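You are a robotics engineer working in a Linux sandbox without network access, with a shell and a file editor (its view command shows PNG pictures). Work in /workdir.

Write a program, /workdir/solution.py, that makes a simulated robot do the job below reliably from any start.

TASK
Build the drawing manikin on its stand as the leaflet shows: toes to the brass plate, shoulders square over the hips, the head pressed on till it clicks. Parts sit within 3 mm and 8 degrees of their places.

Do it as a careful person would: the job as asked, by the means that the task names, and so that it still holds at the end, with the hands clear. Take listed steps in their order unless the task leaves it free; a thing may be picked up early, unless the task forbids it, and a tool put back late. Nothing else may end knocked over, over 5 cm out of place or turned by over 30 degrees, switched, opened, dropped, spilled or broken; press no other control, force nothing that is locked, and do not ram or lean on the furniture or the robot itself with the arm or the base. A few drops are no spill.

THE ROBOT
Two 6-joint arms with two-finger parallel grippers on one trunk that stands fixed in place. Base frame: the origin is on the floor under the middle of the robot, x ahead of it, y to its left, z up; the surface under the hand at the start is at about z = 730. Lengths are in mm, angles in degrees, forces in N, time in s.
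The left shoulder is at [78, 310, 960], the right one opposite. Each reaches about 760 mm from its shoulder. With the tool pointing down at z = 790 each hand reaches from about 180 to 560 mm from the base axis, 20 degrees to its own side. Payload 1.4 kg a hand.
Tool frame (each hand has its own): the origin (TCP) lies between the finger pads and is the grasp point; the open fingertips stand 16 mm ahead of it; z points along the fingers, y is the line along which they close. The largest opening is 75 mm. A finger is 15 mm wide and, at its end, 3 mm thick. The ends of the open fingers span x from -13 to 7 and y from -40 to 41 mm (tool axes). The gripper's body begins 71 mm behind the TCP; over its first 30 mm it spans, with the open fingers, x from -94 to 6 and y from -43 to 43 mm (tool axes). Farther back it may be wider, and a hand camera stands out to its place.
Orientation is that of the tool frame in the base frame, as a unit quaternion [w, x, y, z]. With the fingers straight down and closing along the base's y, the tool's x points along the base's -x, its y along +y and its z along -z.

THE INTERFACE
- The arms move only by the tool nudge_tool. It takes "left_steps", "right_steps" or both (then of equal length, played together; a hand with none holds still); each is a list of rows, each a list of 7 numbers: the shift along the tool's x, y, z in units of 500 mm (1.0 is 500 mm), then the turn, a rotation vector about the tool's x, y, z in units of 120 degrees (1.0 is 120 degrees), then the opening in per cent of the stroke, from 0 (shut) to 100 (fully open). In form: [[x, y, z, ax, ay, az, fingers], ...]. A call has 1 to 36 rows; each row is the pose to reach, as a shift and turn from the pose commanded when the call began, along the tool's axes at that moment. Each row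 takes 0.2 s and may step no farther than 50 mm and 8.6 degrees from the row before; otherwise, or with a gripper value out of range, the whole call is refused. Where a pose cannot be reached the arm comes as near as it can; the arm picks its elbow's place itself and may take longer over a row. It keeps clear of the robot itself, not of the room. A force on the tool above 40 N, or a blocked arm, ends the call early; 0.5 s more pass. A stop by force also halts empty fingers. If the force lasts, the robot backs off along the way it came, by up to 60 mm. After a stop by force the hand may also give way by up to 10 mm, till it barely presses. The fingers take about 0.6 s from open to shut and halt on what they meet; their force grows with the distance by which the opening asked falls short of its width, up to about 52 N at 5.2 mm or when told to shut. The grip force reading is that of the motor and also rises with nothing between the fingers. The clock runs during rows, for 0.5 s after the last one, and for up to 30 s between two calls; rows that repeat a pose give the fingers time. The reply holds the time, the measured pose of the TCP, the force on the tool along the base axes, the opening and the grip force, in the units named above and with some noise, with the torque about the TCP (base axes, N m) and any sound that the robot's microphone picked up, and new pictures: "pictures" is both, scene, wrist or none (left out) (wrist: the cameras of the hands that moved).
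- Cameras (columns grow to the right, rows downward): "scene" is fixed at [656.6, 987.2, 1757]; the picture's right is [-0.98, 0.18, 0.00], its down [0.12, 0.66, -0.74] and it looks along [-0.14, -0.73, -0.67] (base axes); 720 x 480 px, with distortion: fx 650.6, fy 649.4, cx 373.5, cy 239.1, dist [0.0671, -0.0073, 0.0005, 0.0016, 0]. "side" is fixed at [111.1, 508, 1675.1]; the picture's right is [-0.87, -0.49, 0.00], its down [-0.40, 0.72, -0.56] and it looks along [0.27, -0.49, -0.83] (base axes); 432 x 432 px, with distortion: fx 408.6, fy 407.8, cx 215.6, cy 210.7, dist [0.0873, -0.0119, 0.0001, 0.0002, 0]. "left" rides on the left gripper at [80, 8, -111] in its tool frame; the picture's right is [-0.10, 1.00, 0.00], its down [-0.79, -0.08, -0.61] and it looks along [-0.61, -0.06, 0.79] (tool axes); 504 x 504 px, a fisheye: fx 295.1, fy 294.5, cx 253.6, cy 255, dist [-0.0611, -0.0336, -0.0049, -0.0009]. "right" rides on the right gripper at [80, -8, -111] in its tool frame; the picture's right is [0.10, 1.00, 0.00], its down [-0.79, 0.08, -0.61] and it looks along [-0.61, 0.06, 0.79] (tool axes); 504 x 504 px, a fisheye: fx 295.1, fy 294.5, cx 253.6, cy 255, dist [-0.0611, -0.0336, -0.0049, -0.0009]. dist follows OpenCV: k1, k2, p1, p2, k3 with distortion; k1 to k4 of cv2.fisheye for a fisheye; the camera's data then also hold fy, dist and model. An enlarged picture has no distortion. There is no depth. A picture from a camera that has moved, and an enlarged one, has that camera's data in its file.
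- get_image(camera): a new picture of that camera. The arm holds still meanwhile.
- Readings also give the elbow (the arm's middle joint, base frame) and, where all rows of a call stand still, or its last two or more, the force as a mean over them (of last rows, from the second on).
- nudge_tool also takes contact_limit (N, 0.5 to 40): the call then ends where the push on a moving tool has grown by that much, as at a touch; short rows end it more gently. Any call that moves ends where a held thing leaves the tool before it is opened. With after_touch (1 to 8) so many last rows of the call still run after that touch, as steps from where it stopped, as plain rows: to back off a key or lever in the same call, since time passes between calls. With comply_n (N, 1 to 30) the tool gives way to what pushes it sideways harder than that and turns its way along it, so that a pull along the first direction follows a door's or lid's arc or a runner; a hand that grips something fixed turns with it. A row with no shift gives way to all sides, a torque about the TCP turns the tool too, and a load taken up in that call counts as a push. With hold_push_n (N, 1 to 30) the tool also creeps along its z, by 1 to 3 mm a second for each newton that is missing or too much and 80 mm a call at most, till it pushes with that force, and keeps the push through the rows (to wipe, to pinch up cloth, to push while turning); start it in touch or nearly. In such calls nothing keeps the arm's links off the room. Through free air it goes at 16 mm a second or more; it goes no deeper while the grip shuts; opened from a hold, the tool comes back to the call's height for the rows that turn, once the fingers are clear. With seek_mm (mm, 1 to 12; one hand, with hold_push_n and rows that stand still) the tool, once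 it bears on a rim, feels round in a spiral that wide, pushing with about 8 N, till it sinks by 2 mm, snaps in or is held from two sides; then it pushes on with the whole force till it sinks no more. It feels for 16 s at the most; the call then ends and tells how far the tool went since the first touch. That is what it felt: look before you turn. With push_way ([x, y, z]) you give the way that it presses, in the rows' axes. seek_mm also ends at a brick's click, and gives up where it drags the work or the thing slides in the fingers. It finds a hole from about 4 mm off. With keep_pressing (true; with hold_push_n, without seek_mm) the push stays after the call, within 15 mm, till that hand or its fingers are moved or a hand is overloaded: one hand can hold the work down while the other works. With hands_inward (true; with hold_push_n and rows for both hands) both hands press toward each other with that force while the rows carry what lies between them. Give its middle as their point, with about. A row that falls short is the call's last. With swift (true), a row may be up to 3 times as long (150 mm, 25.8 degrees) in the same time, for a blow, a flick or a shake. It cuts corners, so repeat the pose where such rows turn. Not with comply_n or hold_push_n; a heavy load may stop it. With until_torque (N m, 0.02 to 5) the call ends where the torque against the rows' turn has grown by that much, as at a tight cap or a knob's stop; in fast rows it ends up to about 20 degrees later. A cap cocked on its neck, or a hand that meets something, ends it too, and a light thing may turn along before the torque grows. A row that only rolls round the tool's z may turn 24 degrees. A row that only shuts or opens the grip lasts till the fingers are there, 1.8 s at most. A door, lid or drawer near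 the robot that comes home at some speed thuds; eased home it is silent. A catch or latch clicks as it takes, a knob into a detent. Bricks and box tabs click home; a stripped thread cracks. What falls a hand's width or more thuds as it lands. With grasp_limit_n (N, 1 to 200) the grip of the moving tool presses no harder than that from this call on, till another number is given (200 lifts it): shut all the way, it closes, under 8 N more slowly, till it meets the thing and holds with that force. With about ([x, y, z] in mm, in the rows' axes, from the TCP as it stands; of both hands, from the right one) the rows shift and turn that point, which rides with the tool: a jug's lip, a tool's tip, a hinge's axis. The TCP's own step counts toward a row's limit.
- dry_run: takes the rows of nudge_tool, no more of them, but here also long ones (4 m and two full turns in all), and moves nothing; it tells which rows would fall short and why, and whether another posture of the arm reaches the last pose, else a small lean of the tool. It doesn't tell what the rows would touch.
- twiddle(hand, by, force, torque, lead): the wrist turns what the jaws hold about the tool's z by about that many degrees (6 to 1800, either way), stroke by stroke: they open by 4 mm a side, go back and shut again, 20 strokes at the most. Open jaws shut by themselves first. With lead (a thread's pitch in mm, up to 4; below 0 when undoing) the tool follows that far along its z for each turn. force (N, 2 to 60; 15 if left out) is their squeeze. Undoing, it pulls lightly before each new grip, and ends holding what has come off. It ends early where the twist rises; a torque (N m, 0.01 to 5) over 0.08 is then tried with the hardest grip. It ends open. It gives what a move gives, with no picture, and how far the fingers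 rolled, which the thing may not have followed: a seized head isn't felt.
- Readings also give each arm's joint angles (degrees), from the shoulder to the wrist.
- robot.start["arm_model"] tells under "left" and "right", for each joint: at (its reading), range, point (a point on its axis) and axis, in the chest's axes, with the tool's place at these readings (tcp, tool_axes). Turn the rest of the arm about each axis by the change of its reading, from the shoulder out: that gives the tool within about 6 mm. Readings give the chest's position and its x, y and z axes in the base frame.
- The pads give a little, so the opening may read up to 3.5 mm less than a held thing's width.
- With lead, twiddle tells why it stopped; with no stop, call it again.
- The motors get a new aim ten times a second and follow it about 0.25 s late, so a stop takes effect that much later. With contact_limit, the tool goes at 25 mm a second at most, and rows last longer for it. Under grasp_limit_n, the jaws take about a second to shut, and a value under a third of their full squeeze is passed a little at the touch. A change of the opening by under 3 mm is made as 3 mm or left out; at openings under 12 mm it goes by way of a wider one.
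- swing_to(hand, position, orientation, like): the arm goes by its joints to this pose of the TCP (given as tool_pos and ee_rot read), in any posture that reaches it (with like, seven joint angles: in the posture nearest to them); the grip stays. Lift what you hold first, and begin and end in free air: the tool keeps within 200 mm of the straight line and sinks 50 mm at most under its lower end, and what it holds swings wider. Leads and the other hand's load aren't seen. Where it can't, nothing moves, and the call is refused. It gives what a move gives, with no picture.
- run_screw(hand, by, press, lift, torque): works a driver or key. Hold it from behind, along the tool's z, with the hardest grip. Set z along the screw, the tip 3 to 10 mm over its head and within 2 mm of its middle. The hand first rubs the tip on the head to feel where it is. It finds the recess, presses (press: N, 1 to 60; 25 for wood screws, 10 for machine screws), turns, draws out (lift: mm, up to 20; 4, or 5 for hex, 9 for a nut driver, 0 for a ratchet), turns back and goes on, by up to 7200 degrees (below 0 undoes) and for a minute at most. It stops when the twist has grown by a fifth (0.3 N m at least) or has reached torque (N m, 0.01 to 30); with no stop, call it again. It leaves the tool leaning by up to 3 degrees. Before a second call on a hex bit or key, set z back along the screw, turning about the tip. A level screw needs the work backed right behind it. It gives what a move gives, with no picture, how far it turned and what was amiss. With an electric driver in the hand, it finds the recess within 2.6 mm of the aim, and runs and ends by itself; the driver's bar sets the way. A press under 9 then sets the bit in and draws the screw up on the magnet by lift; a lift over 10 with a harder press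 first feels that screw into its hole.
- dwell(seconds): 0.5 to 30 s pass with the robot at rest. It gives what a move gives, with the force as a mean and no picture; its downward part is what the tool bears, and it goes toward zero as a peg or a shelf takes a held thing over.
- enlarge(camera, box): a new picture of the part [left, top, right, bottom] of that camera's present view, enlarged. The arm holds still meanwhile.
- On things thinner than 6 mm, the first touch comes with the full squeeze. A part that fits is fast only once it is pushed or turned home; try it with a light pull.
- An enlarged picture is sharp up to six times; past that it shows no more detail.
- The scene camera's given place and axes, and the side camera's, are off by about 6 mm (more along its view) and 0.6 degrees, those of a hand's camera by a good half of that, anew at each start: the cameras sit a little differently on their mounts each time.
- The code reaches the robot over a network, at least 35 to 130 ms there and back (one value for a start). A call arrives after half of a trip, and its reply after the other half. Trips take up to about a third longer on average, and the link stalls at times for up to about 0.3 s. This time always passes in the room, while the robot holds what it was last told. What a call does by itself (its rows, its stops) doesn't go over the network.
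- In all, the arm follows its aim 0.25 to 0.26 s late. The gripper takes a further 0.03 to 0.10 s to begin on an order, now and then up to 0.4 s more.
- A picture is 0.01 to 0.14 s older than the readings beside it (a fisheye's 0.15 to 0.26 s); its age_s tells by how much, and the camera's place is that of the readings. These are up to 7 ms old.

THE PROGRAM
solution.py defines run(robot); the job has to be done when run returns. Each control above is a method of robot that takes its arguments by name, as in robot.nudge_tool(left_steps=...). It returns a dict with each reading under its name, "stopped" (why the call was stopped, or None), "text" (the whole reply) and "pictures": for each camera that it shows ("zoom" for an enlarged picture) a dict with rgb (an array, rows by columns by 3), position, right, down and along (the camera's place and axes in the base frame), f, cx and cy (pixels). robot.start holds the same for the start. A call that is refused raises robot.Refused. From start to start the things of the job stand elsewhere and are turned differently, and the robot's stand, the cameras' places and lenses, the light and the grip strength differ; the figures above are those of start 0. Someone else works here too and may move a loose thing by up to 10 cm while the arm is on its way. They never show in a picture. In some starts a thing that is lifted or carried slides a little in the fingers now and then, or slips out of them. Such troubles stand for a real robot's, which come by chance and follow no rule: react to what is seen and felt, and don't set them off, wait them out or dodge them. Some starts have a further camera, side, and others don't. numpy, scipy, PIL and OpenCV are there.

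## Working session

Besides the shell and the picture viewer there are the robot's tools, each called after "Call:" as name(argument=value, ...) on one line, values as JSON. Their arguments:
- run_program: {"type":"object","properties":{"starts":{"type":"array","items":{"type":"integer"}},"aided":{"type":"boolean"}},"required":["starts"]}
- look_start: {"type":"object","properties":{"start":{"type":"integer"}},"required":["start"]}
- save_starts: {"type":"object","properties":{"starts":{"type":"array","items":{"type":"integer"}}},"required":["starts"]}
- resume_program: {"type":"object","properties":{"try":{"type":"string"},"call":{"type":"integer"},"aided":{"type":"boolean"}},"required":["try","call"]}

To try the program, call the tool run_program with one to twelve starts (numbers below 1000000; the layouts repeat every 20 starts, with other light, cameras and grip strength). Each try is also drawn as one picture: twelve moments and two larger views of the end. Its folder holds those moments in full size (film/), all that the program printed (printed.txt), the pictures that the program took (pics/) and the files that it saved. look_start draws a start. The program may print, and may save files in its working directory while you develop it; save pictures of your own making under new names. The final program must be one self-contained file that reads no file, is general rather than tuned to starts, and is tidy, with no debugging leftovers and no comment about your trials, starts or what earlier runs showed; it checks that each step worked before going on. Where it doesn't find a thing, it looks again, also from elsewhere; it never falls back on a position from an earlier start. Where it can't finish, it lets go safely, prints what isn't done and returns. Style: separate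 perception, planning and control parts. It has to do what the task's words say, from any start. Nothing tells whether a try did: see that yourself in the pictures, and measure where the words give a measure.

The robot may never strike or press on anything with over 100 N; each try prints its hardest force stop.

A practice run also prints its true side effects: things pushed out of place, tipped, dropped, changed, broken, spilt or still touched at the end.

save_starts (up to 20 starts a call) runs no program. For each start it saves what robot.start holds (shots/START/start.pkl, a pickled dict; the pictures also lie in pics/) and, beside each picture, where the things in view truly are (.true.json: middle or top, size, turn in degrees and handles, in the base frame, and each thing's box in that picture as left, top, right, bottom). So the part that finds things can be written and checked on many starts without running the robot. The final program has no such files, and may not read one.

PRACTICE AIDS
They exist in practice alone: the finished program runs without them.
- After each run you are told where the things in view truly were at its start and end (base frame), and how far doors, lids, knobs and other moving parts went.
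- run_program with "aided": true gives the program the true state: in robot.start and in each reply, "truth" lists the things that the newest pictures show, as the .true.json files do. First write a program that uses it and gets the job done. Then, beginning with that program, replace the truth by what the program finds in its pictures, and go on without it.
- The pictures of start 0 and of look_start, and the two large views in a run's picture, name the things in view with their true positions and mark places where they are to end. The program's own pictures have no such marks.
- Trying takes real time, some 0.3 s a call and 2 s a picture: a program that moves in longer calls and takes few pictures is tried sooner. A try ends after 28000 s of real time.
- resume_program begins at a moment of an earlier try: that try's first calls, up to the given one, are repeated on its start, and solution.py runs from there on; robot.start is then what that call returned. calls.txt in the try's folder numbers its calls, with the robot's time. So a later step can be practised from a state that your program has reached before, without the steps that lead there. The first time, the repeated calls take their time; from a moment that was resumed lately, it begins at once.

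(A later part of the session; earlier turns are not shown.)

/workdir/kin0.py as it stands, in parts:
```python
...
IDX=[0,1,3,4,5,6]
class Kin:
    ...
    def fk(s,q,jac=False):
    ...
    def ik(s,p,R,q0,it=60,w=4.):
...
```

Call:
run_program(starts=[1,2])

```text
start 1: the program ran to its end; ended at 107 s after 56 calls; force stops 0; side effects: none; picture: runs/004_start1/film.png
truly, at the start (base frame, mm): manikin shin middle [544.0, 136.0, 792.0], turned -90.0 degrees; manikin thigh middle [555.0, 199.0, 788.0], turned -90.0 degrees; manikin upper arm middle [455.0, 136.0, 776.0], turned -90.0 degrees; manikin forearm middle [455.0, 201.0, 770.0], turned -90.0 degrees; manikin hand middle [455.0, 266.0, 764.0], turned -90.0 degrees; manikin shin middle [544.0, -94.0, 792.0], turned -90.0 degrees; manikin thigh middle [555.0, -157.0, 788.0], turned -90.0 degrees; manikin upper arm middle [455.0, -94.0, 776.0], turned -90.0 degrees; manikin forearm middle [455.0, -159.0, 770.0], turned -90.0 degrees; manikin hand middle [455.0, -224.0, 764.0], turned -90.0 degrees; manikin hips middle [555.0, 276.0, 777.0], turned -90.0 degrees; manikin waist middle [373.0, 171.0, 751.0], turned -90.0 degrees; manikin chest middle [555.0, -264.0, 785.0], turned -90.0 degrees; manikin head middle [373.0, -129.0, 764.0], turned 180.0 degrees; rinsing cup middle [375.0, 441.0, 763.0], turned -90.0 degrees; clamp knob middle [365.0, 536.0, 750.0], turned 180.0 degrees
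truly, at the end (base frame, mm): manikin shin middle [544.0, 136.0, 792.0], turned -90.0 degrees; manikin thigh middle [555.0, 199.0, 788.0], turned -90.0 degrees; manikin upper arm middle [455.0, 136.0, 776.0], turned -90.0 degrees; manikin forearm middle [455.0, 201.0, 770.0], turned -90.0 degrees; manikin hand middle [455.0, 266.0, 764.0], turned -90.0 degrees; manikin shin middle [544.0, -94.0, 792.0], turned -90.0 degrees; manikin thigh middle [555.0, -157.0, 788.0], turned -90.0 degrees; manikin upper arm middle [455.0, -94.0, 776.0], turned -90.0 degrees; manikin forearm middle [455.0, -159.0, 770.0], turned -90.0 degrees; manikin hand middle [455.0, -224.0, 764.0], turned -90.0 degrees; manikin hips middle [555.0, 276.0, 777.0], turned -90.0 degrees; manikin waist middle [373.0, 171.0, 751.0], turned -90.0 degrees; manikin chest middle [555.0, -264.0, 785.0], turned -90.0 degrees; manikin head middle [373.0, -129.0, 764.0], turned 180.0 degrees; rinsing cup middle [375.0, 441.0, 763.0], turned -90.0 degrees; clamp knob middle [365.0, 536.0, 750.0], turned 180.0 degrees
.75 -0.75 -0.75] err [ 0.26 -0.72  0.23 -0.39  0.15 -0.02] perr [-0.64  1.57  4.94] [-2.7, -0.6, 0.7]
ramp 97.0 cmd [-1. -1. -1. -1. -1. -1.] err [ 0.43 -0.45  0.42 -0.09  0.34  0.17] perr [-2.75  1.35  0.84] [-1.1, 0.2, 0.8]
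ramp 97.8 cmd [-1.25 -1.25 -1.25 -1.25 -1.25 -1.25] err [ 0.61 -0.2   0.63  0.19  0.39  0.32] perr [-5.14  1.56 -3.28] [-2.1, -0.6, -0.7]
ramp 98.5 cmd [-1.5 -1.5 -1.5 -1.5 -1.5 -1.5] err [0.51 0.06 0.87 0.38 0.62 0.51] perr [-5.88 -0.38 -7.54] [-2.6, -1.0, -2.5]
ramp 99.3 cmd [-1.75 -1.75 -1.75 -1.75 -1.75 -1.75] err [0.42 0.27 1.2  0.49 0.87 0.78] perr [ -6.7   -2.38 -11.74] [-2.2, -0.8, -2.8]
ramp 100.0 cmd [-2. -2. -2. -2. -2. -2.] err [0.5  0.51 1.34 0.84 0.89 0.69] perr [ -8.47  -2.74 -15.67] [-2.1, -0.2, -2.4]
ramp 100.8 cmd [-2.25 -2.25 -2.25 -2.25 -2.25 -2.25] err [0.61 0.8  1.32 1.01 1.2  0.74] perr [ -8.71  -2.86 -18.33] [-2.6, 0.5, -2.9]
ramp 101.6 cmd [-2.5 -2.5 -2.5 -2.5 -2.5 -2.5] err [0.58 0.91 1.65 1.03 1.22 0.9 ] perr [ -9.82  -3.64 -21.72] [-0.1, 0.2, -3.1]
ramp 102.3 cmd [-2.75 -2.75 -2.75 -2.75 -2.75 -2.75] err [0.39 1.23 0.97 1.25 0.97 0.86] perr [ -7.18  -2.98 -20.15] [-1.2, 0.4, -2.1]
ramp 103.1 cmd [-3. -3. -3. -3. -3. -3.] err [0.53 1.49 1.   1.41 1.01 0.91] perr [ -8.11  -2.19 -23.01] [-1.1, 1.2, -2.7]
ramp 103.9 cmd [-3.25 -3.25 -3.25 -3.25 -3.25 -3.25] err [0.45 1.74 1.24 1.28 0.75 0.77] perr [ -8.39  -2.35 -26.39] [0.0, 0.9, -2.8]
ramp 104.7 cmd [-3.5 -3.5 -3.5 -3.5 -3.5 -3.5] err [0.6  1.79 1.26 1.43 0.88 0.91] perr [ -9.14  -1.67 -27.61] [0.9, 1.1, -3.2]
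ramp 105.4 cmd [-3.75 -3.75 -3.75 -3.75 -3.75 -3.75] err [0.57 1.98 0.72 1.59 1.14 0.76] perr [ -6.74  -1.45 -25.86] [0.1, 0.4, -2.4]
30.16580820083618
time_s: 106.5
left_tool_pos: [273.1, 440.8, 957.0]
left_ee_rot: [-0.015, -0.007, 1.0, 0.001]
left_wrist_force: [0.3, 0.6, 0.2]
left_mean force: [-0.14, -0.39, 0.01]
left_ft_torque: [0.01, 0.0, 0.01]
left_gripper_width: 75.1
left_finger_force: 0.0
left_joint angles: [-28.3, 6.2, 0.0, 103.6, 71.6, 90.9, -27.5]
left_elbow: [102.9, 323.1, 1221.9]
right_tool_pos: [469.0, -56.4, 982.4]
right_ee_rot: [0.422, -0.28, 0.853, 0.128]
right_wrist_force: [0.6, 2.2, -3.0]
right_mean force: [1.13, 1.43, -2.2]
right_ft_torque: [-0.03, 0.11, -0.07]
right_gripper_width: 75.1
right_finger_force: 0.0
right_joint angles: [29.7, 10.3, 0.0, 106.2, 11.4, 85.8, -4.6]
right_elbow: [118.0, -266.9, 1219.9]
chest position: [-0.0, -0.0, 959.9]
chest axes: [[1.0, 0.0, 0.0], [0.0, 1.0, 0.0], [0.0, 0.0, 1.0]]
head pan, tilt: [1.7, 55.3]

start 2: the program ran to its end; ended at 111 s after 56 calls; force stops 0; side effects: none; picture: runs/004_start2/film.png
truly, at the start (base frame, mm): manikin shin middle [544.0, 136.0, 792.0], turned -90.0 degrees; manikin thigh middle [555.0, 199.0, 788.0], turned -90.0 degrees; manikin upper arm middle [455.0, 136.0, 776.0], turned -90.0 degrees; manikin forearm middle [455.0, 201.0, 770.0], turned -90.0 degrees; manikin hand middle [455.0, 266.0, 764.0], turned -90.0 degrees; manikin shin middle [544.0, -94.0, 792.0], turned -90.0 degrees; manikin thigh middle [555.0, -157.0, 788.0], turned -90.0 degrees; manikin upper arm middle [455.0, -94.0, 776.0], turned -90.0 degrees; manikin forearm middle [455.0, -159.0, 770.0], turned -90.0 degrees; manikin hand middle [455.0, -224.0, 764.0], turned -90.0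 degrees; manikin hips middle [555.0, 276.0, 777.0], turned -90.0 degrees; manikin waist middle [373.0, 171.0, 751.0], turned -90.0 degrees; manikin chest middle [555.0, -264.0, 785.0], turned -90.0 degrees; manikin head middle [373.0, -129.0, 764.0], turned 180.0 degrees; rinsing cup middle [375.0, 441.0, 763.0], turned -90.0 degrees; clamp knob middle [365.0, 536.0, 750.0], turned 180.0 degrees
truly, at the end (base frame, mm): manikin shin middle [544.0, 136.0, 792.0], turned -90.0 degrees; manikin thigh middle [555.0, 199.0, 788.0], turned -90.0 degrees; manikin upper arm middle [455.0, 136.0, 776.0], turned -90.0 degrees; manikin forearm middle [455.0, 201.0, 770.0], turned -90.0 degrees; manikin hand middle [455.0, 266.0, 764.0], turned -90.0 degrees; manikin shin middle [544.0, -94.0, 792.0], turned -90.0 degrees; manikin thigh middle [555.0, -157.0, 788.0], turned -90.0 degrees; manikin upper arm middle [455.0, -94.0, 776.0], turned -90.0 degrees; manikin forearm middle [455.0, -159.0, 770.0], turned -90.0 degrees; manikin hand middle [455.0, -224.0, 764.0], turned -90.0 degrees; manikin hips middle [555.0, 276.0, 777.0], turned -90.0 degrees; manikin waist middle [373.0, 171.0, 751.0], turned -90.0 degrees; manikin chest middle [555.0, -264.0, 785.0], turned -90.0 degrees; manikin head middle [373.0, -129.0, 764.0], turned 180.0 degrees; rinsing cup middle [375.0, 441.0, 763.0], turned -90.0 degrees; manikin parts board middle [485.0, -99.0, 741.0], turned -90.0 degrees
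amp 99.6 cmd [-0.75 -0.75 -0.75 -0.75 -0.75 -0.75] err [ 0.03 -0.64 -0.02 -0.52 -0.33 -0.19] perr [1.06 1.87 6.44] [-1.6, -0.8, 0.2]
ramp 100.4 cmd [-1. -1. -1. -1. -1. -1.] err [ 0.11 -0.39  0.17 -0.22 -0.16  0.04] perr [-0.75  1.14  2.45] [-0.4, 0.0, 0.6]
ramp 101.3 cmd [-1.25 -1.25 -1.25 -1.25 -1.25 -1.25] err [ 0.22 -0.15  0.44  0.    0.03  0.3 ] perr [-2.73  0.56 -1.88] [-2.8, -0.8, -1.7]
ramp 102.1 cmd [-1.5 -1.5 -1.5 -1.5 -1.5 -1.5] err [0.49 0.05 0.7  0.22 0.42 0.51] perr [-4.98  0.62 -5.84] [-1.2, 0.7, -1.0]
ramp 103.0 cmd [-1.75 -1.75 -1.75 -1.75 -1.75 -1.75] err [0.68 0.32 0.81 0.59 0.63 0.72] perr [-6.99  0.71 -9.74] [-1.4, 0.7, -2.1]
ramp 103.8 cmd [-2. -2. -2. -2. -2. -2.] err [0.58 0.52 1.17 0.61 0.77 0.67] perr [ -7.67  -1.15 -13.97] [-0.3, 0.7, -1.6]
ramp 104.6 cmd [-2.25 -2.25 -2.25 -2.25 -2.25 -2.25] err [0.7  0.76 1.35 0.98 1.06 0.62] perr [ -9.31  -1.97 -18.13] [-1.4, 0.2, -3.2]
ramp 105.5 cmd [-2.5 -2.5 -2.5 -2.5 -2.5 -2.5] err [0.71 0.98 0.76 1.09 1.14 0.74] perr [ -7.22  -0.65 -16.22] [-0.8, 0.3, -2.1]
ramp 106.3 cmd [-2.75 -2.75 -2.75 -2.75 -2.75 -2.75] err [0.76 1.19 0.9  1.38 1.34 0.77] perr [ -8.28  -1.49 -19.75] [0.1, 1.4, -0.9]
ramp 107.1 cmd [-3. -3. -3. -3. -3. -3.] err [0.54 1.47 1.1  1.56 1.26 0.71] perr [ -8.51  -3.39 -24.  ] [-0.8, 0.8, -2.7]
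ramp 108.0 cmd [-3.25 -3.25 -3.25 -3.25 -3.25 -3.25] err [0.56 1.69 1.21 1.64 1.   0.78] perr [ -9.39  -2.76 -26.89] [-0.1, 1.6, -3.1]
ramp 108.8 cmd [-3.5 -3.5 -3.5 -3.5 -3.5 -3.5] err [0.55 1.68 1.22 1.48 0.91 0.7 ] perr [ -8.84  -2.18 -26.6 ] [0.1, 0.5, -2.7]
ramp 109.6 cmd [-3.75 -3.75 -3.75 -3.75 -3.75 -3.75] err [0.66 1.81 1.24 1.5  1.14 0.77] perr [ -8.84  -1.76 -27.95] [0.1, 0.7, -1.5]
30.876229286193848
time_s: 110.8
left_tool_pos: [273.0, 442.6, 959.0]
left_ee_rot: [-0.017, -0.005, 1.0, -0.001]
left_wrist_force: [0.4, 0.2, 0.3]
left_mean force: [-0.31, 0.03, 0.04]
left_ft_torque: [0.01, 0.02, 0.0]
left_gripper_width: 75.0
left_finger_force: 0.0
left_joint angles: [-28.6, 6.7, 0.0, 102.6, 72.5, 90.8, -28.0]
left_elbow: [105.1, 324.0, 1221.8]
right_tool_pos: [466.9, -56.8, 978.9]
right_ee_rot: [0.418, -0.28, 0.855, 0.127]
right_wrist_force: [0.4, 1.7, -3.1]
right_mean force: [0.28, 0.93, -2.76]
right_ft_torque: [-0.08, 0.1, -0.06]
right_gripper_width: 75.0
right_finger_force: 0.1
right_joint angles: [29.8, 10.2, 0.0, 106.8, 11.3, 86.0, -4.4]
right_elbow: [118.1, -267.1, 1220.0]
chest position: [0.1, 0.0, 959.9]
chest axes: [[1.0, 0.0, 0.0], [0.0, 1.0, 0.0], [0.0, 0.0, 1.0]]
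```

```bash
cd /workdir; cat runs/004_start1/printed.txt | head -60; sed -n 1,25p runs/004_start2/printed.txt
```

```text
right cmd [440. -50. 940.] err [-2.2 -4.8  1. ] rot err [-0.44  1.91 -1.97] F [3.4, 1.6, 2.1] w 75.1 J [32.7, 12.3, 0.0, 107.9, 16.6, 89.3, 0.3] None
init 2.6 cmd [0. 0. 0. 0. 0. 0.] err [-0.26  0.07 -1.35  3.09  0.71  1.69] perr [-2.2 -4.8  1. ] [3.4, 1.6, 2.1]
dw 3.6 cmd [0. 0. 0. 0. 0. 0.] err [-0.1   0.07 -1.35  1.77  0.73  0.94] perr [ 1.4 -1.7  4.1] [2.6, 0.9, 1.8]
dw 4.7 cmd [0. 0. 0. 0. 0. 0.] err [-0.08  0.07 -1.33  1.75  0.75  0.95] perr [ 1.3 -1.6  4. ] [2.7, 1.5, 1.8]
dw 6.2 cmd [0. 0. 0. 0. 0. 0.] err [-0.08  0.12 -1.4   1.89  0.67  0.86] perr [ 1.1 -1.6  3.8] [2.7, 1.3, 1.8]
dw 8.8 cmd [0. 0. 0. 0. 0. 0.] err [-0.06  0.09 -1.25  1.76  0.69  0.88] perr [ 0.8 -1.6  3.3] [2.7, 1.5, 1.8]
dw 13.4 cmd [0. 0. 0. 0. 0. 0.] err [ 0.01  0.08 -1.11  1.68  0.79  0.78] perr [ 0.4 -1.7  2.7] [2.7, 1.3, 2.0]
dw 21.9 cmd [0. 0. 0. 0. 0. 0.] err [ 0.08  0.12 -1.03  1.66  0.82  0.84] perr [-0.2 -1.4  1.9] [1.8, 0.9, 0.9]
dw 38.5 cmd [0. 0. 0. 0. 0. 0.] err [ 0.09  0.03 -0.71  1.51  0.65  0.8 ] perr [-1.3 -1.5  0.8] [0.7, 0.5, 1.0]
step 39.7 cmd [4. 4. 4. 4. 4. 4.] err [-0.26 -1.12 -1.09 -0.67 -1.06 -1.08] perr [ 8.01  6.47 15.21] [0.9, -1.0, 1.7]
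dw 40.7 cmd [4. 4. 4. 4. 4. 4.] err [-0.27 -1.18 -0.96 -0.71 -0.82 -0.67] perr [ 7.91  5.77 14.91] [1.1, -0.4, 2.6]
dw 41.8 cmd [4. 4. 4. 4. 4. 4.] err [-0.26 -1.18 -0.92 -0.74 -0.82 -0.66] perr [ 7.81  5.77 14.81] [0.5, -0.2, 2.1]
dw 43.3 cmd [4. 4. 4. 4. 4. 4.] err [-0.28 -1.11 -1.01 -0.58 -0.89 -0.73] perr [ 7.61  5.67 14.51] [-0.9, -0.9, 2.8]
dw 45.9 cmd [4. 4. 4. 4. 4. 4.] err [-0.22 -1.12 -0.9  -0.68 -0.85 -0.68] perr [ 7.21  5.87 14.11] [-0.2, -0.6, 1.3]
dw 50.5 cmd [4. 4. 4. 4. 4. 4.] err [-0.13 -0.97 -1.02 -0.44 -0.64 -0.55] perr [ 6.81  5.67 13.31] [1.2, -0.3, 2.3]
dw 59.0 cmd [4. 4. 4. 4. 4. 4.] err [-0.09 -0.94 -0.8  -0.56 -0.64 -0.47] perr [ 5.91  5.47 12.01] [-0.5, -0.2, 1.5]
step 60.8 cmd [-4. -4. -4. -4. -4. -4.] err [0.22 1.34 1.41 1.71 1.16 0.88] perr [ -8.1   -5.5  -26.23] [-0.7, 1.1, -2.9]
dw 61.8 cmd [-4. -4. -4. -4. -4. -4.] err [0.23 1.29 1.33 1.38 0.89 0.68] perr [ -7.3   -4.2  -24.33] [0.5, 1.4, -2.0]
dw 62.9 cmd [-4. -4. -4. -4. -4. -4.] err [0.18 1.25 1.39 1.24 0.77 0.69] perr [ -7.1   -4.2  -24.03] [-0.1, 0.6, -1.8]
dw 64.4 cmd [-4. -4. -4. -4. -4. -4.] err [0.19 1.25 1.31 1.33 0.78 0.7 ] perr [ -7.1   -4.1  -23.63] [0.5, 1.0, -2.5]
dw 67.0 cmd [-4. -4. -4. -4. -4. -4.] err [0.16 1.22 1.21 1.41 0.74 0.65] perr [ -6.9   -4.2  -22.93] [0.7, 0.6, -2.3]
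dw 71.5 cmd [-4. -4. -4. -4. -4. -4.] err [0.13 1.15 1.24 1.19 0.74 0.6 ] perr [ -6.3   -4.2  -22.03] [0.6, 1.3, -2.6]
dw 80.1 cmd [-4. -4. -4. -4. -4. -4.] err [0.13 1.1  0.95 1.27 0.82 0.65] perr [ -5.4   -3.9  -19.73] [0.7, 1.4, -1.7]
ramp 80.9 cmd [-4. -4. -4. -4. -4. -4.] err [0.13 1.1  0.93 1.29 0.82 0.65] perr [ -5.4   -3.9  -19.63] [1.0, 1.0, -1.0]
ramp 81.6 cmd [-3.75 -3.75 -3.75 -3.75 -3.75 -3.75] err [-0.06  0.86  0.72  0.98  0.47  0.39] perr [ -3.74  -3.85 -15.16] [1.3, 1.7, -0.8]
ramp 82.4 cmd [-3.5 -3.5 -3.5 -3.5 -3.5 -3.5] err [-0.17  0.61  0.47  0.71  0.18  0.18] perr [ -2.24  -3.37 -10.51] [0.7, -0.5, -1.4]
ramp 83.1 cmd [-3.25 -3.25 -3.25 -3.25 -3.25 -3.25] err [-0.36  0.34  0.27  0.43 -0.02 -0.04] perr [-0.39 -3.65 -5.99] [0.5, 0.4, -1.3]
ramp 83.9 cmd [-3. -3. -3. -3. -3. -3.] err [-0.51  0.16 -0.09  0.34 -0.25 -0.32] perr [ 1.39 -3.49 -1.61] [1.0, -0.4, -0.3]
ramp 84.7 cmd [-2.75 -2.75 -2.75 -2.75 -2.75 -2.75] err [-0.39 -0.14 -0.2  -0.05 -0.42 -0.52] perr [ 2.02 -1.58  2.75] [1.3, -0.7, 0.4]
ramp 85.4 cmd [-2.5 -2.5 -2.5 -2.5 -2.5 -2.5] err [-0.13 -0.36 -0.43 -0.33 -0.36 -0.67] perr [2.58 0.86 6.98] [1.6, -0.1, 1.3]
ramp 86.2 cmd [-2.25 -2.25 -2.25 -2.25 -2.25 -2.25] err [-0.39 -0.62 -0.24 -0.55 -0.74 -0.96] perr [ 3.09 -0.26  8.27] [2.4, -0.2, 1.3]
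ramp 86.9 cmd [-2. -2. -2. -2. -2. -2.] err [-0.22 -0.81 -0.48 -0.76 -0.62 -0.82] perr [ 3.93  1.56 12.03] [0.1, -1.5, 1.8]
ramp 87.7 cmd [-1.75 -1.75 -1.75 -1.75 -1.75 -1.75] err [-0.35 -1.06 -0.69 -1.04 -0.66 -0.77] perr [ 5.9   1.72 16.26] [0.3, -0.4, 1.4]
ramp 88.5 cmd [-1.5 -1.5 -1.5 -1.5 -1.5 -1.5] err [-0.51 -1.29 -0.58 -1.14 -0.85 -1.02] perr [ 6.32  0.92 17.46] [1.7, -1.3, 1.8]
ramp 89.2 cmd [-1.25 -1.25 -1.25 -1.25 -1.25 -1.25] err [-0.46 -1.56 -0.65 -1.4  -1.   -0.75] perr [ 6.76  2.46 20.72] [-0.7, -0.9, 1.6]
ramp 90.0 cmd [-1. -1. -1. -1. -1. -1.] err [-0.34 -1.41 -0.61 -1.57 -0.86 -0.73] perr [ 6.95  3.35 19.54] [0.6, -0.9, 2.0]
ramp 90.8 cmd [-0.75 -0.75 -0.75 -0.75 -0.75 -0.75] err [-0.41 -1.57 -0.56 -1.57 -1.02 -0.9 ] perr [ 7.06  3.17 20.34] [1.1, -1.7, 2.7]
ramp 91.6 cmd [-0.5 -0.5 -0.5 -0.5 -0.5 -0.5] err [-0.28 -1.37 -0.91 -1.27 -0.85 -0.72] perr [ 7.31  4.24 20.19] [-0.1, -0.9, 2.4]
ramp 92.3 cmd [-0.25 -0.25 -0.25 -0.25 -0.25 -0.25] err [-0.42 -1.53 -0.4  -1.43 -0.95 -0.81] perr [ 6.49  2.65 18.22] [0.6, -0.7, 2.3]
ramp 93.2 cmd [0. 0. 0. 0. 0. 0.] err [-0.43 -1.55 -0.53 -1.5  -1.04 -0.94] perr [ 7.3  3.3 19.3] [-1.2, -2.1, 1.8]
ramp 94.0 cmd [0. 0. 0. 0. 0. 0.] err [-0.24 -1.41 -0.56 -1.16 -0.6  -0.76] perr [ 6.2  3.1 17.5] [-0.6, -1.0, 2.0]
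ramp 94.7 cmd [-0.25 -0.25 -0.25 -0.25 -0.25 -0.25] err [-0.03 -1.19 -0.25 -0.94 -0.38 -0.54] perr [ 3.59  2.85 13.22] [0.4, -0.1, 1.5]
ramp 95.5 cmd [-0.5 -0.5 -0.5 -0.5 -0.5 -0.5] err [ 0.07 -0.95 -0.01 -0.66 -0.24 -0.39] perr [1.51 2.14 9.09] [-2.0, -0.3, 0.3]
ramp 96.3 cmd [-0.75 -0.75 -0.75 -0.75 -0.75 -0.75] err [ 0.26 -0.72  0.23 -0.39  0.15 -0.02] perr [-0.64  1.57  4.94] [-2.7, -0.6, 0.7]
ramp 97.0 cmd [-1. -1. -1. -1. -1. -1.] err [ 0.43 -0.45  0.42 -0.09  0.34  0.17] perr [-2.75  1.35  0.84] [-1.1, 0.2, 0.8]
ramp 97.8 cmd [-1.25 -1.25 -1.25 -1.25 -1.25 -1.25] err [ 0.61 -0.2   0.63  0.19  0.39  0.32] perr [-5.14  1.56 -3.28] [-2.1, -0.6, -0.7]
ramp 98.5 cmd [-1.5 -1.5 -1.5 -1.5 -1.5 -1.5] err [0.51 0.06 0.87 0.38 0.62 0.51] perr [-5.88 -0.38 -7.54] [-2.6, -1.0, -2.5]
ramp 99.3 cmd [-1.75 -1.75 -1.75 -1.75 -1.75 -1.75] err [0.42 0.27 1.2  0.49 0.87 0.78] perr [ -6.7   -2.38 -11.74] [-2.2, -0.8, -2.8]
ramp 100.0 cmd [-2. -2. -2. -2. -2. -2.] err [0.5  0.51 1.34 0.84 0.89 0.69] perr [ -8.47  -2.74 -15.67] [-2.1, -0.2, -2.4]
ramp 100.8 cmd [-2.25 -2.25 -2.25 -2.25 -2.25 -2.25] err [0.61 0.8  1.32 1.01 1.2  0.74] perr [ -8.71  -2.86 -18.33] [-2.6, 0.5, -2.9]
ramp 101.6 cmd [-2.5 -2.5 -2.5 -2.5 -2.5 -2.5] err [0.58 0.91 1.65 1.03 1.22 0.9 ] perr [ -9.82  -3.64 -21.72] [-0.1, 0.2, -3.1]
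ramp 102.3 cmd [-2.75 -2.75 -2.75 -2.75 -2.75 -2.75] err [0.39 1.23 0.97 1.25 0.97 0.86] perr [ -7.18  -2.98 -20.15] [-1.2, 0.4, -2.1]
ramp 103.1 cmd [-3. -3. -3. -3. -3. -3.] err [0.53 1.49 1.   1.41 1.01 0.91] perr [ -8.11  -2.19 -23.01] [-1.1, 1.2, -2.7]
ramp 103.9 cmd [-3.25 -3.25 -3.25 -3.25 -3.25 -3.25] err [0.45 1.74 1.24 1.28 0.75 0.77] perr [ -8.39  -2.35 -26.39] [0.0, 0.9, -2.8]
ramp 104.7 cmd [-3.5 -3.5 -3.5 -3.5 -3.5 -3.5] err [0.6  1.79 1.26 1.43 0.88 0.91] perr [ -9.14  -1.67 -27.61] [0.9, 1.1, -3.2]
ramp 105.4 cmd [-3.75 -3.75 -3.75 -3.75 -3.75 -3.75] err [0.57 1.98 0.72 1.59 1.14 0.76] perr [ -6.74  -1.45 -25.86] [0.1, 0.4, -2.4]
30.16580820083618
time_s: 106.5
left_tool_pos: [273.1, 440.8, 957.0]
left_ee_rot: [-0.015, -0.007, 1.0, 0.001]
right cmd [440. -50. 940.] err [ 0.8 -7.   9. ] rot err [-0.13  0.07 -1.96] F [0.2, 0.1, 3.5] w 75.0 J [32.5, 11.0, 0.0, 108.5, 15.5, 89.7, -0.5] None
init 2.7 cmd [0. 0. 0. 0. 0. 0.] err [-0.5  -1.16 -0.79  2.06  1.08  0.99] perr [ 0.8 -7.   9. ] [0.2, 0.1, 3.5]
dw 3.9 cmd [0. 0. 0. 0. 0. 0.] err [-0.42 -1.19 -0.14  0.94  1.04  0.77] perr [ 1.2 -6.1  7.6] [-0.4, -0.4, 2.1]
dw 5.0 cmd [0. 0. 0. 0. 0. 0.] err [-0.45 -1.2  -0.06  0.85  0.92  0.79] perr [ 1.1 -6.   7.4] [0.1, -0.6, 2.8]
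dw 6.6 cmd [0. 0. 0. 0. 0. 0.] err [-0.4  -1.15 -0.15  1.02  1.03  0.8 ] perr [ 0.9 -6.   7.2] [0.0, 0.4, 2.6]
dw 9.3 cmd [0. 0. 0. 0. 0. 0.] err [-0.45 -1.14 -0.01  0.85  0.85  0.71] perr [ 0.8 -6.   6.6] [-0.5, -0.3, 1.7]
dw 13.9 cmd [0. 0. 0. 0. 0. 0.] err [-0.42 -1.11  0.01  0.9   0.84  0.74] perr [ 0.4 -5.9  6.1] [-0.6, 0.2, 2.5]
dw 22.6 cmd [0. 0. 0. 0. 0. 0.] err [-0.35 -1.05  0.11  0.86  0.82  0.7 ] perr [-0.2 -5.6  5.1] [-0.2, 0.1, 2.4]
dw 39.2 cmd [0. 0. 0. 0. 0. 0.] err [-0.24 -0.99  0.37  0.65  0.82  0.69] perr [-1.1 -5.2  3.4] [-0.4, -0.5, 2.0]
step 40.4 cmd [4. 4. 4. 4. 4. 4.] err [-0.38 -0.97 -0.57 -1.69 -1.27 -0.79] perr [ 8.71  6.88 12.9 ] [0.0, -0.3, 1.6]
dw 41.5 cmd [4. 4. 4. 4. 4. 4.] err [-0.4  -0.94 -0.52 -1.71 -1.1  -0.59] perr [ 8.81  6.38 12.5 ] [0.3, -0.6, 0.9]
dw 42.7 cmd [4. 4. 4. 4. 4. 4.] err [-0.34 -0.87 -0.62 -1.54 -1.   -0.57] perr [ 8.61  6.38 12.3 ] [0.7, 0.0, 2.0]
dw 44.3 cmd [4. 4. 4. 4. 4. 4.] err [-0.32 -0.88 -0.54 -1.61 -0.99 -0.56] perr [ 8.41  6.38 12.  ] [0.5, -0.7, 0.9]
dw 47.0 cmd [4. 4. 4. 4. 4. 4.] err [-0.28 -0.97 -0.38 -1.69 -0.97 -0.52] perr [ 7.81  6.28 11.8 ] [0.3, -1.1, 2.2]
dw 51.6 cmd [4. 4. 4. 4. 4. 4.] err [-0.33 -0.88 -0.34 -1.7  -1.06 -0.65] perr [ 7.71  5.98 11.  ] [1.1, -0.9, 2.1]
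dw 60.2 cmd [4. 4. 4. 4. 4. 4.] err [-0.15 -0.84 -0.15 -1.76 -0.88 -0.49] perr [6.41 6.18 9.7 ] [-0.2, -0.4, 0.9]
step 62.1 cmd [-4. -4. -4. -4. -4. -4.] err [0.61 1.89 1.04 1.65 1.5  0.97] perr [ -7.6   -2.51 -27.82] [0.0, 1.3, -2.5]
dw 63.2 cmd [-4. -4. -4. -4. -4. -4.] err [0.55 1.81 1.05 1.38 0.81 0.54] perr [ -7.5   -1.11 -26.42] [-0.4, 1.1, -2.0]
dw 64.4 cmd [-4. -4. -4. -4. -4. -4.] err [0.54 1.84 0.95 1.45 0.8  0.54] perr [ -7.3   -1.11 -26.12] [0.8, 0.5, -2.2]
dw 66.0 cmd [-4. -4. -4. -4. -4. -4.] err [0.55 1.77 1.   1.3  0.86 0.61] perr [ -7.1   -1.01 -25.52] [0.1, 1.8, -3.0]
dw 68.6 cmd [-4. -4. -4. -4. -4. -4.] err [0.51 1.69 1.02 1.26 0.85 0.57] perr [ -6.9   -1.31 -24.92] [-0.6, 1.6, -2.5]
dw 73.3 cmd [-4. -4. -4. -4. -4. -4.] err [0.46 1.65 0.97 1.1  0.84 0.51] perr [ -6.1   -1.31 -23.82] [0.2, 1.4, -2.5]
dw 81.9 cmd [-4. -4. -4. -4. -4. -4.] err [0.38 1.54 0.75 1.17 0.86 0.51] perr [ -5.2   -1.61 -21.52] [1.6, 0.4, -1.6]
ramp 82.7 cmd [-4. -4. -4. -4. -4. -4.] err [0.38 1.55 0.69 1.22 0.85 0.51] perr [ -5.1   -1.61 -21.32] [0.6, 1.0, -1.6]
ramp 83.6 cmd [-3.75 -3.75 -3.75 -3.75 -3.75 -3.75] err [0.19 1.31 0.44 0.97 0.65 0.3 ] perr [ -3.24  -1.86 -16.65] [2.2, 1.7, -0.8]
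```

```bash
cd /workdir; cat > lib1.py <<'EOF'
import numpy as np, cv2, pickle, time
from scipy.spatial.transform import Rotation as Rot
np.set_printoptions(precision=2,suppress=True,linewidth=200)
def q2R(q): return Rot.from_quat([q[1],q[2],q[3],q[0]]).as_matrix()
DOWN=np.array([[-1,0,0],[0,1,0],[0,0,-1.]])
def Rz(a): return Rot.from_euler('z',a,degrees=True).as_matrix()
def Ry(a): return Rot.from_euler('y',a,degrees=True).as_matrix()
def Rx(a): return Rot.from_euler('x',a,degrees=True).as_matrix()
def ori(yaw,pitch): return Rz(yaw)@Ry(-pitch)@DOWN
def rv(R): return Rot.from_matrix(R).as_rotvec(degrees=True)
LOG=[]
class Arm:
    def __init__(s, robot, side):
        s.robot=robot; s.side=side; s.k=Kin(robot.start,side)
        s.read(robot.start); s.cp=s.p.copy(); s.cR=s.R.copy(); s.g=100; s.cq=s.q.copy()
        s.d=np.array([0.35,1.35,0.9,1.35,0.9,0.7]); s.b=np.zeros(6)
    def read(s,r):
        s.last=r
        s.p=np.array(r[s.side+'_tool_pos']); s.R=q2R(r[s.side+'_ee_rot'])
        qm=np.array(r[s.side+'_joint angles'])[IDX]
        p,R,J,_,_=s.k.fk(qm,True)
        W=np.array([1/.06]*3+[1/.04]*3)
        e=np.r_[s.p-p,rv(s.R@R.T)]*W; J=J*W[:,None]
        s.q=qm+np.linalg.solve(J.T@J+np.eye(6)/.03**2,J.T@e)
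        s.F=np.array(r[s.side+'_wrist_force']); s.w=r[s.side+'_gripper_width']
    def send(s,qs,g=None,**kw):
        g=s.g if g is None else g
        poses=[]; p0,R0=s.cp,s.cR; q0=s.cq
        for q in qs:
            p,R=s.k.fk(q)
            n=int(max(1,np.ceil(np.linalg.norm(p-p0)/47),np.ceil(np.linalg.norm(rv(R@R0.T))/8.2)))
            for i in range(1,n+1): poses.append((q0+(q-q0)*i/n,)+s.k.fk(q0+(q-q0)*i/n))
            p0,R0,q0=p,R,q
        kw.setdefault('pictures','none')
        while poses:
            ch,poses=poses[:36],poses[36:]
            rows=[[*map(float,s.cR.T@(p-s.cp)/500),*map(float,rv(s.cR.T@R)/120),g] for _,p,R in ch]
            qb=s.q.copy()
            r=s.robot.nudge_tool(**{s.side+'_steps':rows},**kw)
            s.cq,s.cp,s.cR=ch[-1]; s.g=g; s.read(r)
            LOG.append(dict(side=s.side,t=r['time_s'],rows=np.array([c[0] for c in ch]),q0=qb,q=s.q.copy(),F=s.F,w=s.w))
            if r['stopped']: print('STOPPED',r['stopped']); break
        return r
    def move(s,p,R,g=None,step=25,ast=5,relax=True,quiet=False,**kw):
        p=np.array(p,float); r=rv(R@s.R.T)
        n=int(max(1,np.ceil(np.linalg.norm(p-s.p)/step),np.ceil(np.linalg.norm(r)/ast)))
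        q=s.q.copy(); qs=[]
        for i in range(1,n+1):
            qn,e=s.k.ik(s.p+(p-s.p)*i/n,Rot.from_rotvec(r*i/n,degrees=True).as_matrix()@s.R,q)
            if e>2: print('IK',e)
            qs.append(qn+s.b+s.d*np.clip((qn-q)/0.15,-1,1)); q=qn
        qs+=[qs[-1]]*2
        if relax: qs.append(q+s.b)
        r=s.send(qs,g,**kw)
        if not quiet: print(s.side,'to',p,'err',s.p-p,'qerr',s.q-q,'F',s.F,'w',s.w)
        return r
    def settle(s,p,R,n=2,**kw):
        for _ in range(n): r=s.move(p,R,**kw)
        return r
    def grip(s,g,n=4,**kw):
        r=s.send([s.cq]*n,g,**kw); print('grip',s.w,r[s.side+'_finger_force'],s.F); return r
PICS=[]
def save(name, r, key='zoom', extra=None):
    p = dict(r['pictures'][key]); p['extra']=extra
    cv2.imwrite(name+'.png', p['rgb'][:,:,::-1])
    pickle.dump(p,open(name+'.pkl','wb'))
def fish(A,pt):
    """pixel of a base point in the hand's fisheye"""
    sg=1 if A.side=='left' else -1
    c=np.array([80,8*sg,-111.]); M=np.array([[-.1*sg,1,0],[-.79,-.08*sg,-.61],[-.61,-.06*sg,.79]])
    v=M@(A.R.T@(np.array(pt)-A.p)-c)
    th=np.arctan2(np.hypot(v[0],v[1]),v[2]); pc=A.robot.start['pictures'][A.side]; k=pc['dist']
    td=th*(1+k[0]*th**2+k[1]*th**4+k[2]*th**6+k[3]*th**8)
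    u=v[:2]/np.hypot(v[0],v[1])*td
    return np.array([pc['cx']+pc['f']*u[0],pc['cy']+pc['fy']*u[1]])
def zoom(A,pt,half,name):
    u=np.clip(fish(A,pt),half,504-half)
    r=A.robot.enlarge(camera=A.side,box=[int(u[0]-half),int(u[1]-half),int(u[0]+half),int(u[1]+half)])
    save(name,r,extra=dict(p=A.p,R=A.R,q=A.q,side=A.side,w=A.w)); return r
def shot(A,name):
    r=A.robot.get_image(camera=A.side); save(name,r,A.side,extra=dict(p=A.p,R=A.R,q=A.q,side=A.side,w=A.w)); return r
EOF
cat kin0.py lib1.py > solution.py; cat >> solution.py <<'EOF'
def run(robot):
    A=Arm(robot,'right'); B=Arm(robot,'left')
    R=ori(15,45)
    P=np.array([555,-157,795.])
    A.move(P-R[:,2]*110,R)
    A.settle(P-R[:,2]*60,R)
    shot(A,'a0'); zoom(A,P,100,'a1')
    A.settle(P,R)
    shot(A,'a2'); zoom(A,P,100,'a3')
    A.grip(0,grasp_limit_n=15)
    shot(A,'a4')
    A.move(P+[0,0,120],R)
    shot(A,'a5'); zoom(A,A.p,100,'a6')
    Q=np.array([470,0,1010.])
    R2=ori(60,90)
    A.move(Q,R2)
    RB=ori(-50,70)
    B.move([380,130,1000],RB)
    B.move([410,90,940],RB)
    shot(B,'b0')
    bot=A.p+A.R@R.T@np.array([0,0,-53])
    zoom(B,bot,50,'b1')
    r=robot.get_image(camera='scene'); save('s0',r,'scene')
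    r=robot.get_image(camera='side'); save('s1',r,'side')
    pickle.dump(LOG,open('log.pkl','wb'))
EOF
```

```text
(no output)
```

Call:
run_program(starts=[1])

```text
start 1: the program ran to its end; ended at 28 s after 21 calls; force stops 0; side effects: mk thigh1 is still touched; picture: runs/005_start1/film.png
truly, at the start (base frame, mm): manikin shin middle [544.0, 136.0, 792.0], turned -90.0 degrees; manikin thigh middle [555.0, 199.0, 788.0], turned -90.0 degrees; manikin upper arm middle [455.0, 136.0, 776.0], turned -90.0 degrees; manikin forearm middle [455.0, 201.0, 770.0], turned -90.0 degrees; manikin hand middle [455.0, 266.0, 764.0], turned -90.0 degrees; manikin shin middle [544.0, -94.0, 792.0], turned -90.0 degrees; manikin thigh middle [555.0, -157.0, 788.0], turned -90.0 degrees; manikin upper arm middle [455.0, -94.0, 776.0], turned -90.0 degrees; manikin forearm middle [455.0, -159.0, 770.0], turned -90.0 degrees; manikin hand middle [455.0, -224.0, 764.0], turned -90.0 degrees; manikin hips middle [555.0, 276.0, 777.0], turned -90.0 degrees; manikin waist middle [373.0, 171.0, 751.0], turned -90.0 degrees; manikin chest middle [555.0, -264.0, 785.0], turned -90.0 degrees; manikin head middle [373.0, -129.0, 764.0], turned 180.0 degrees; rinsing cup middle [375.0, 441.0, 763.0], turned -90.0 degrees; clamp knob middle [365.0, 536.0, 750.0], turned 180.0 degrees
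truly, at the end (base frame, mm): manikin shin middle [544.0, 136.0, 792.0], turned -90.0 degrees; manikin thigh middle [555.0, 199.0, 788.0], turned -90.0 degrees; manikin upper arm middle [455.0, 136.0, 776.0], turned -90.0 degrees; manikin forearm middle [455.0, 201.0, 770.0], turned -90.0 degrees; manikin hand middle [455.0, 266.0, 764.0], turned -90.0 degrees; manikin shin middle [544.0, -94.0, 792.0], turned -90.0 degrees; manikin thigh middle [471.0, -2.0, 1002.0], turned -41.0 degrees; manikin upper arm middle [455.0, -94.0, 776.0], turned -90.0 degrees; manikin forearm middle [455.0, -159.0, 770.0], turned -90.0 degrees; manikin hand middle [455.0, -224.0, 764.0], turned -90.0 degrees; manikin hips middle [555.0, 276.0, 777.0], turned -90.0 degrees; manikin waist middle [373.0, 171.0, 751.0], turned -90.0 degrees; manikin chest middle [555.0, -264.0, 785.0], turned -90.0 degrees; manikin head middle [373.0, -129.0, 764.0], turned 180.0 degrees; manikin stand middle [520.0, 21.0, 760.0], turned -90.0 degrees; manikin parts board middle [485.0, -99.0, 741.0], turned -90.0 degrees
right to [ 479.87 -177.13  872.78] err [-2.67  0.93 -1.38] qerr [ 0.35 -0.07  0.14  0.47  0.43  0.32] F [0.2 0.4 0.1] w 75.1
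right to [ 514.02 -167.98  837.43] err [-3.22  0.78 -2.13] qerr [ 0.25 -0.02  0.15  0.57  0.22  0.26] F [0.6 0.1 0.8] w 75.1
right to [ 514.02 -167.98  837.43] err [-2.72  0.78 -1.63] qerr [ 0.23 -0.02  0.1   0.51  0.19  0.17] F [-1.6 -0.7 -0.4] w 75.1
right to [ 555. -157.  795.] err [-2.8  0.9 -1.4] qerr [ 0.25 -0.09  0.27  0.27  0.24  0.18] F [-1.7 -0.1  0.3] w 75.1
right to [ 555. -157.  795.] err [-1.4  1.4 -0.2] qerr [ 0.22 -0.1   0.11  0.16  0.12  0.15] F [-0.6  0.4  0.2] w 75.1
grip 25.2 14.9 [-0.5  0.2  0.3]
right to [ 555. -157.  915.] err [-1.8  1.1 -4.3] qerr [0.18 0.41 0.   0.3  0.02 0.05] F [ 1.7  0.5 -0.7] w 25.2
right to [ 470.    0. 1010.] err [ 0.6 -1.2 -3. ] qerr [-0.06  0.02  0.04  0.7   0.21 -0.49] F [-1.4 -0.6 -0.3] w 25.2
left to [ 380.  130. 1000.] err [-0.6  1.  -1.9] qerr [ 0.06 -0.01 -0.08  0.74  0.38 -0.27] F [1.5 0.  0.3] w 75.1
left to [410.  90. 940.] err [-0.6  2.1 -4.4] qerr [-0.27  0.35  0.21  0.21 -0.19 -0.47] F [ 0.   0.3 -0.7] w 75.1
```

```bash
cd /workdir; cat > mont.py <<'EOF'
import sys,cv2,numpy as np
def mont(ims,out,n=3,h=504,names=None):
    L=[]
    for i,im in enumerate(ims):
        nm=names[i] if names else None
        if isinstance(im,str): nm=im.split('/')[-1]; im=cv2.imread(im)
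        s=h/max(im.shape[:2]); im=cv2.resize(im,None,fx=s,fy=s,interpolation=cv2.INTER_AREA if s<1 else cv2.INTER_CUBIC)
        c=np.zeros((h,h,3),np.uint8); c[:im.shape[0],:im.shape[1]]=im[:h,:h]
        if nm: cv2.putText(c,nm,(3,14),0,0.5,(0,255,255),1)
        L.append(c)
    while len(L)%n: L.append(np.zeros_like(L[0]))
    cv2.imwrite(out,np.vstack([np.hstack(L[i:i+n]) for i in range(0,len(L),n)]))
if __name__=='__main__':
    mont(sys.argv[3:],'/workdir/v/m.png',int(sys.argv[1]),int(sys.argv[2]))
EOF
cd runs/005_start1; python3 ../../mont.py 3 504 a0.png a1.png a3.png a4.png a5.png a6.png b0.png b1.png s0.png
```

```text
(no output)
```

View /workdir/v/m.png

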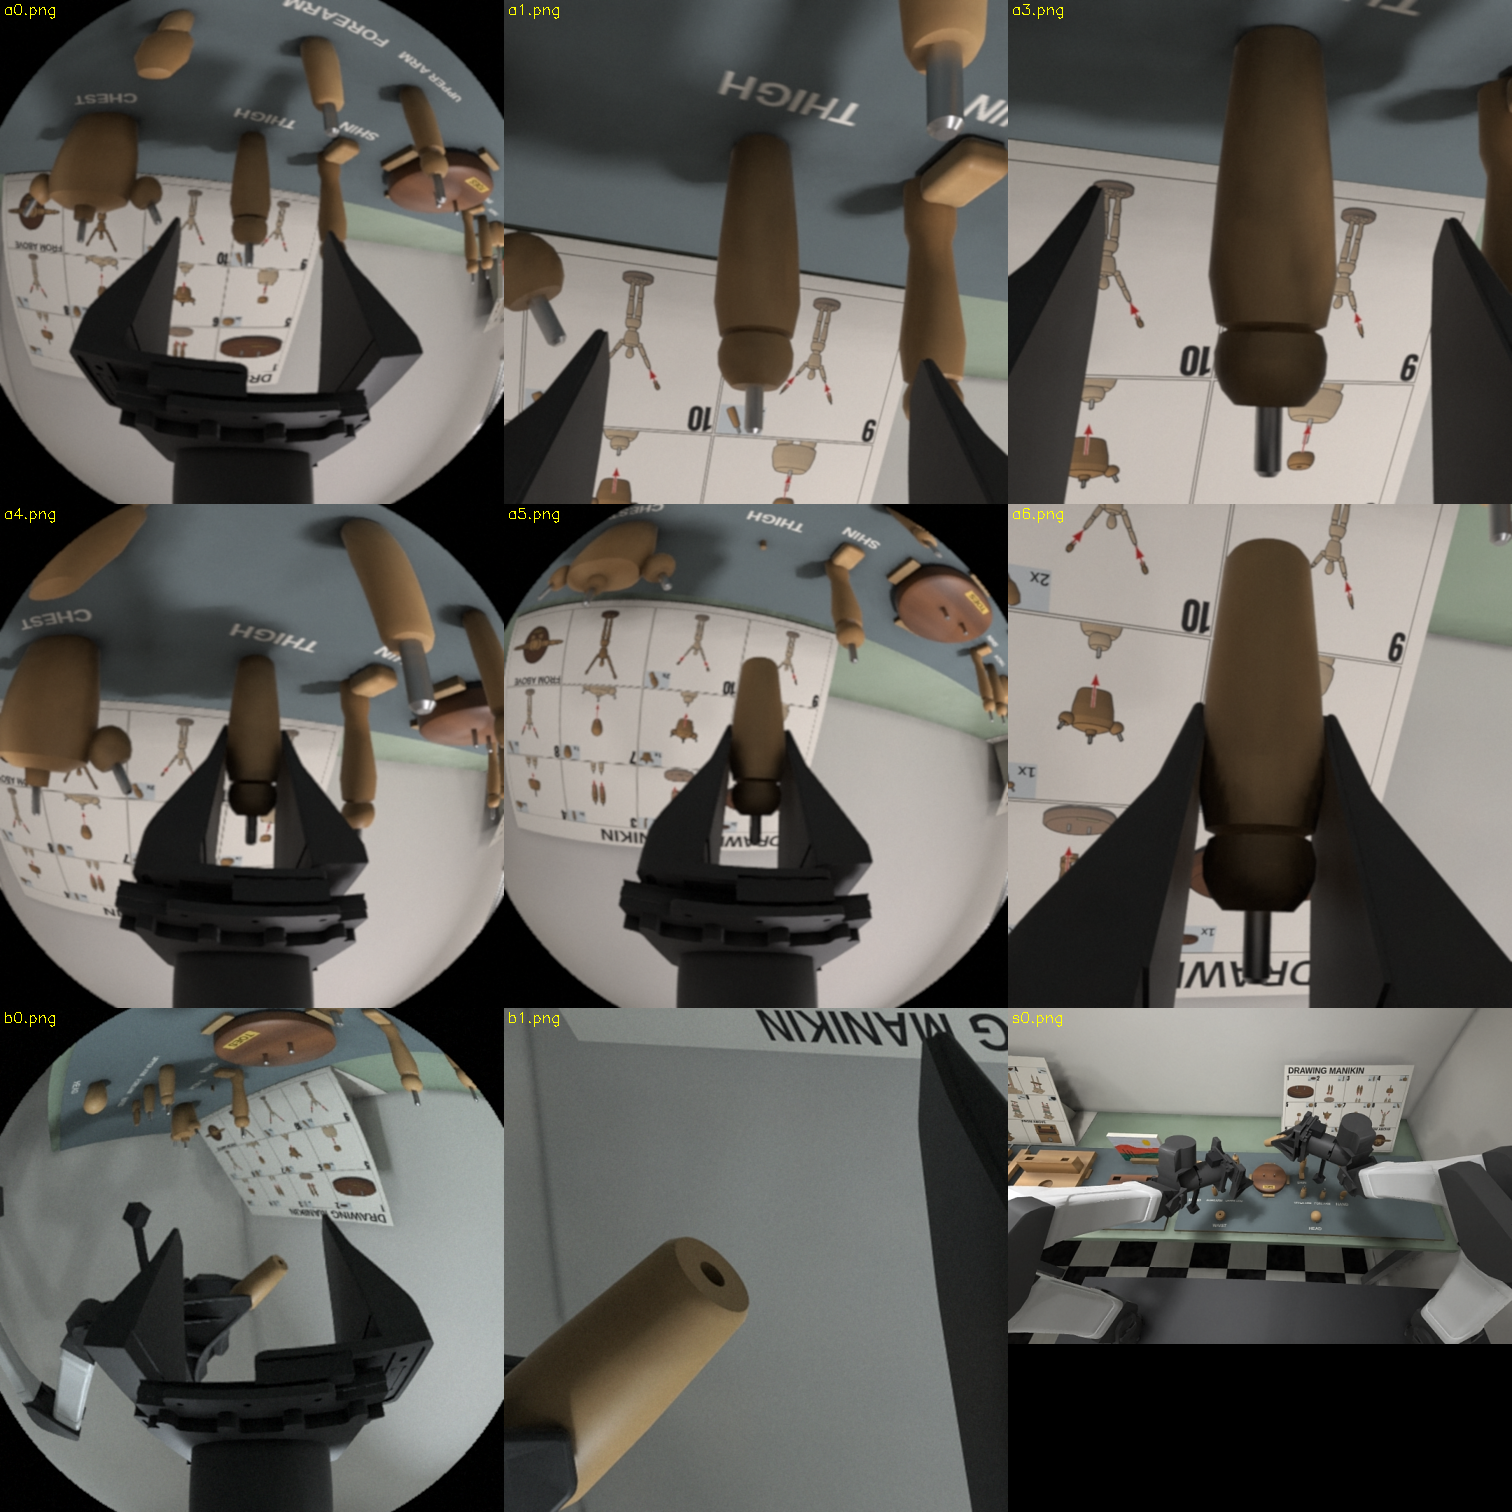

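```bash
cd /workdir; cat kin0.py lib1.py > solution.py; cat >> solution.py <<'EOF'
def run(robot):
    rng=np.random.default_rng(0)
    A=Arm(robot,'right')
    for P,R in [([500,21,900],ori(35,45)),([500,21,1080],ori(25,60))]:
        A.move(P,R); A.move(P,R)
        q0=A.q.copy()
        for i in range(110):
            n=1 if i%2==0 else 2
            sg=np.where(np.abs(A.q-q0)>1.5,np.sign(q0-A.q),rng.choice([-1,1],6))
            a=sg*A.d*rng.uniform(0.9,2.6 if n==1 else 1.9,6)
            qb=A.q.copy()
            A.send([qb+a]*n+[qb])
            LOG[-1]['tag']=('pulse',n,a)
    pickle.dump(LOG,open('log.pkl','wb'))
EOF
```

```text
(no output)
```

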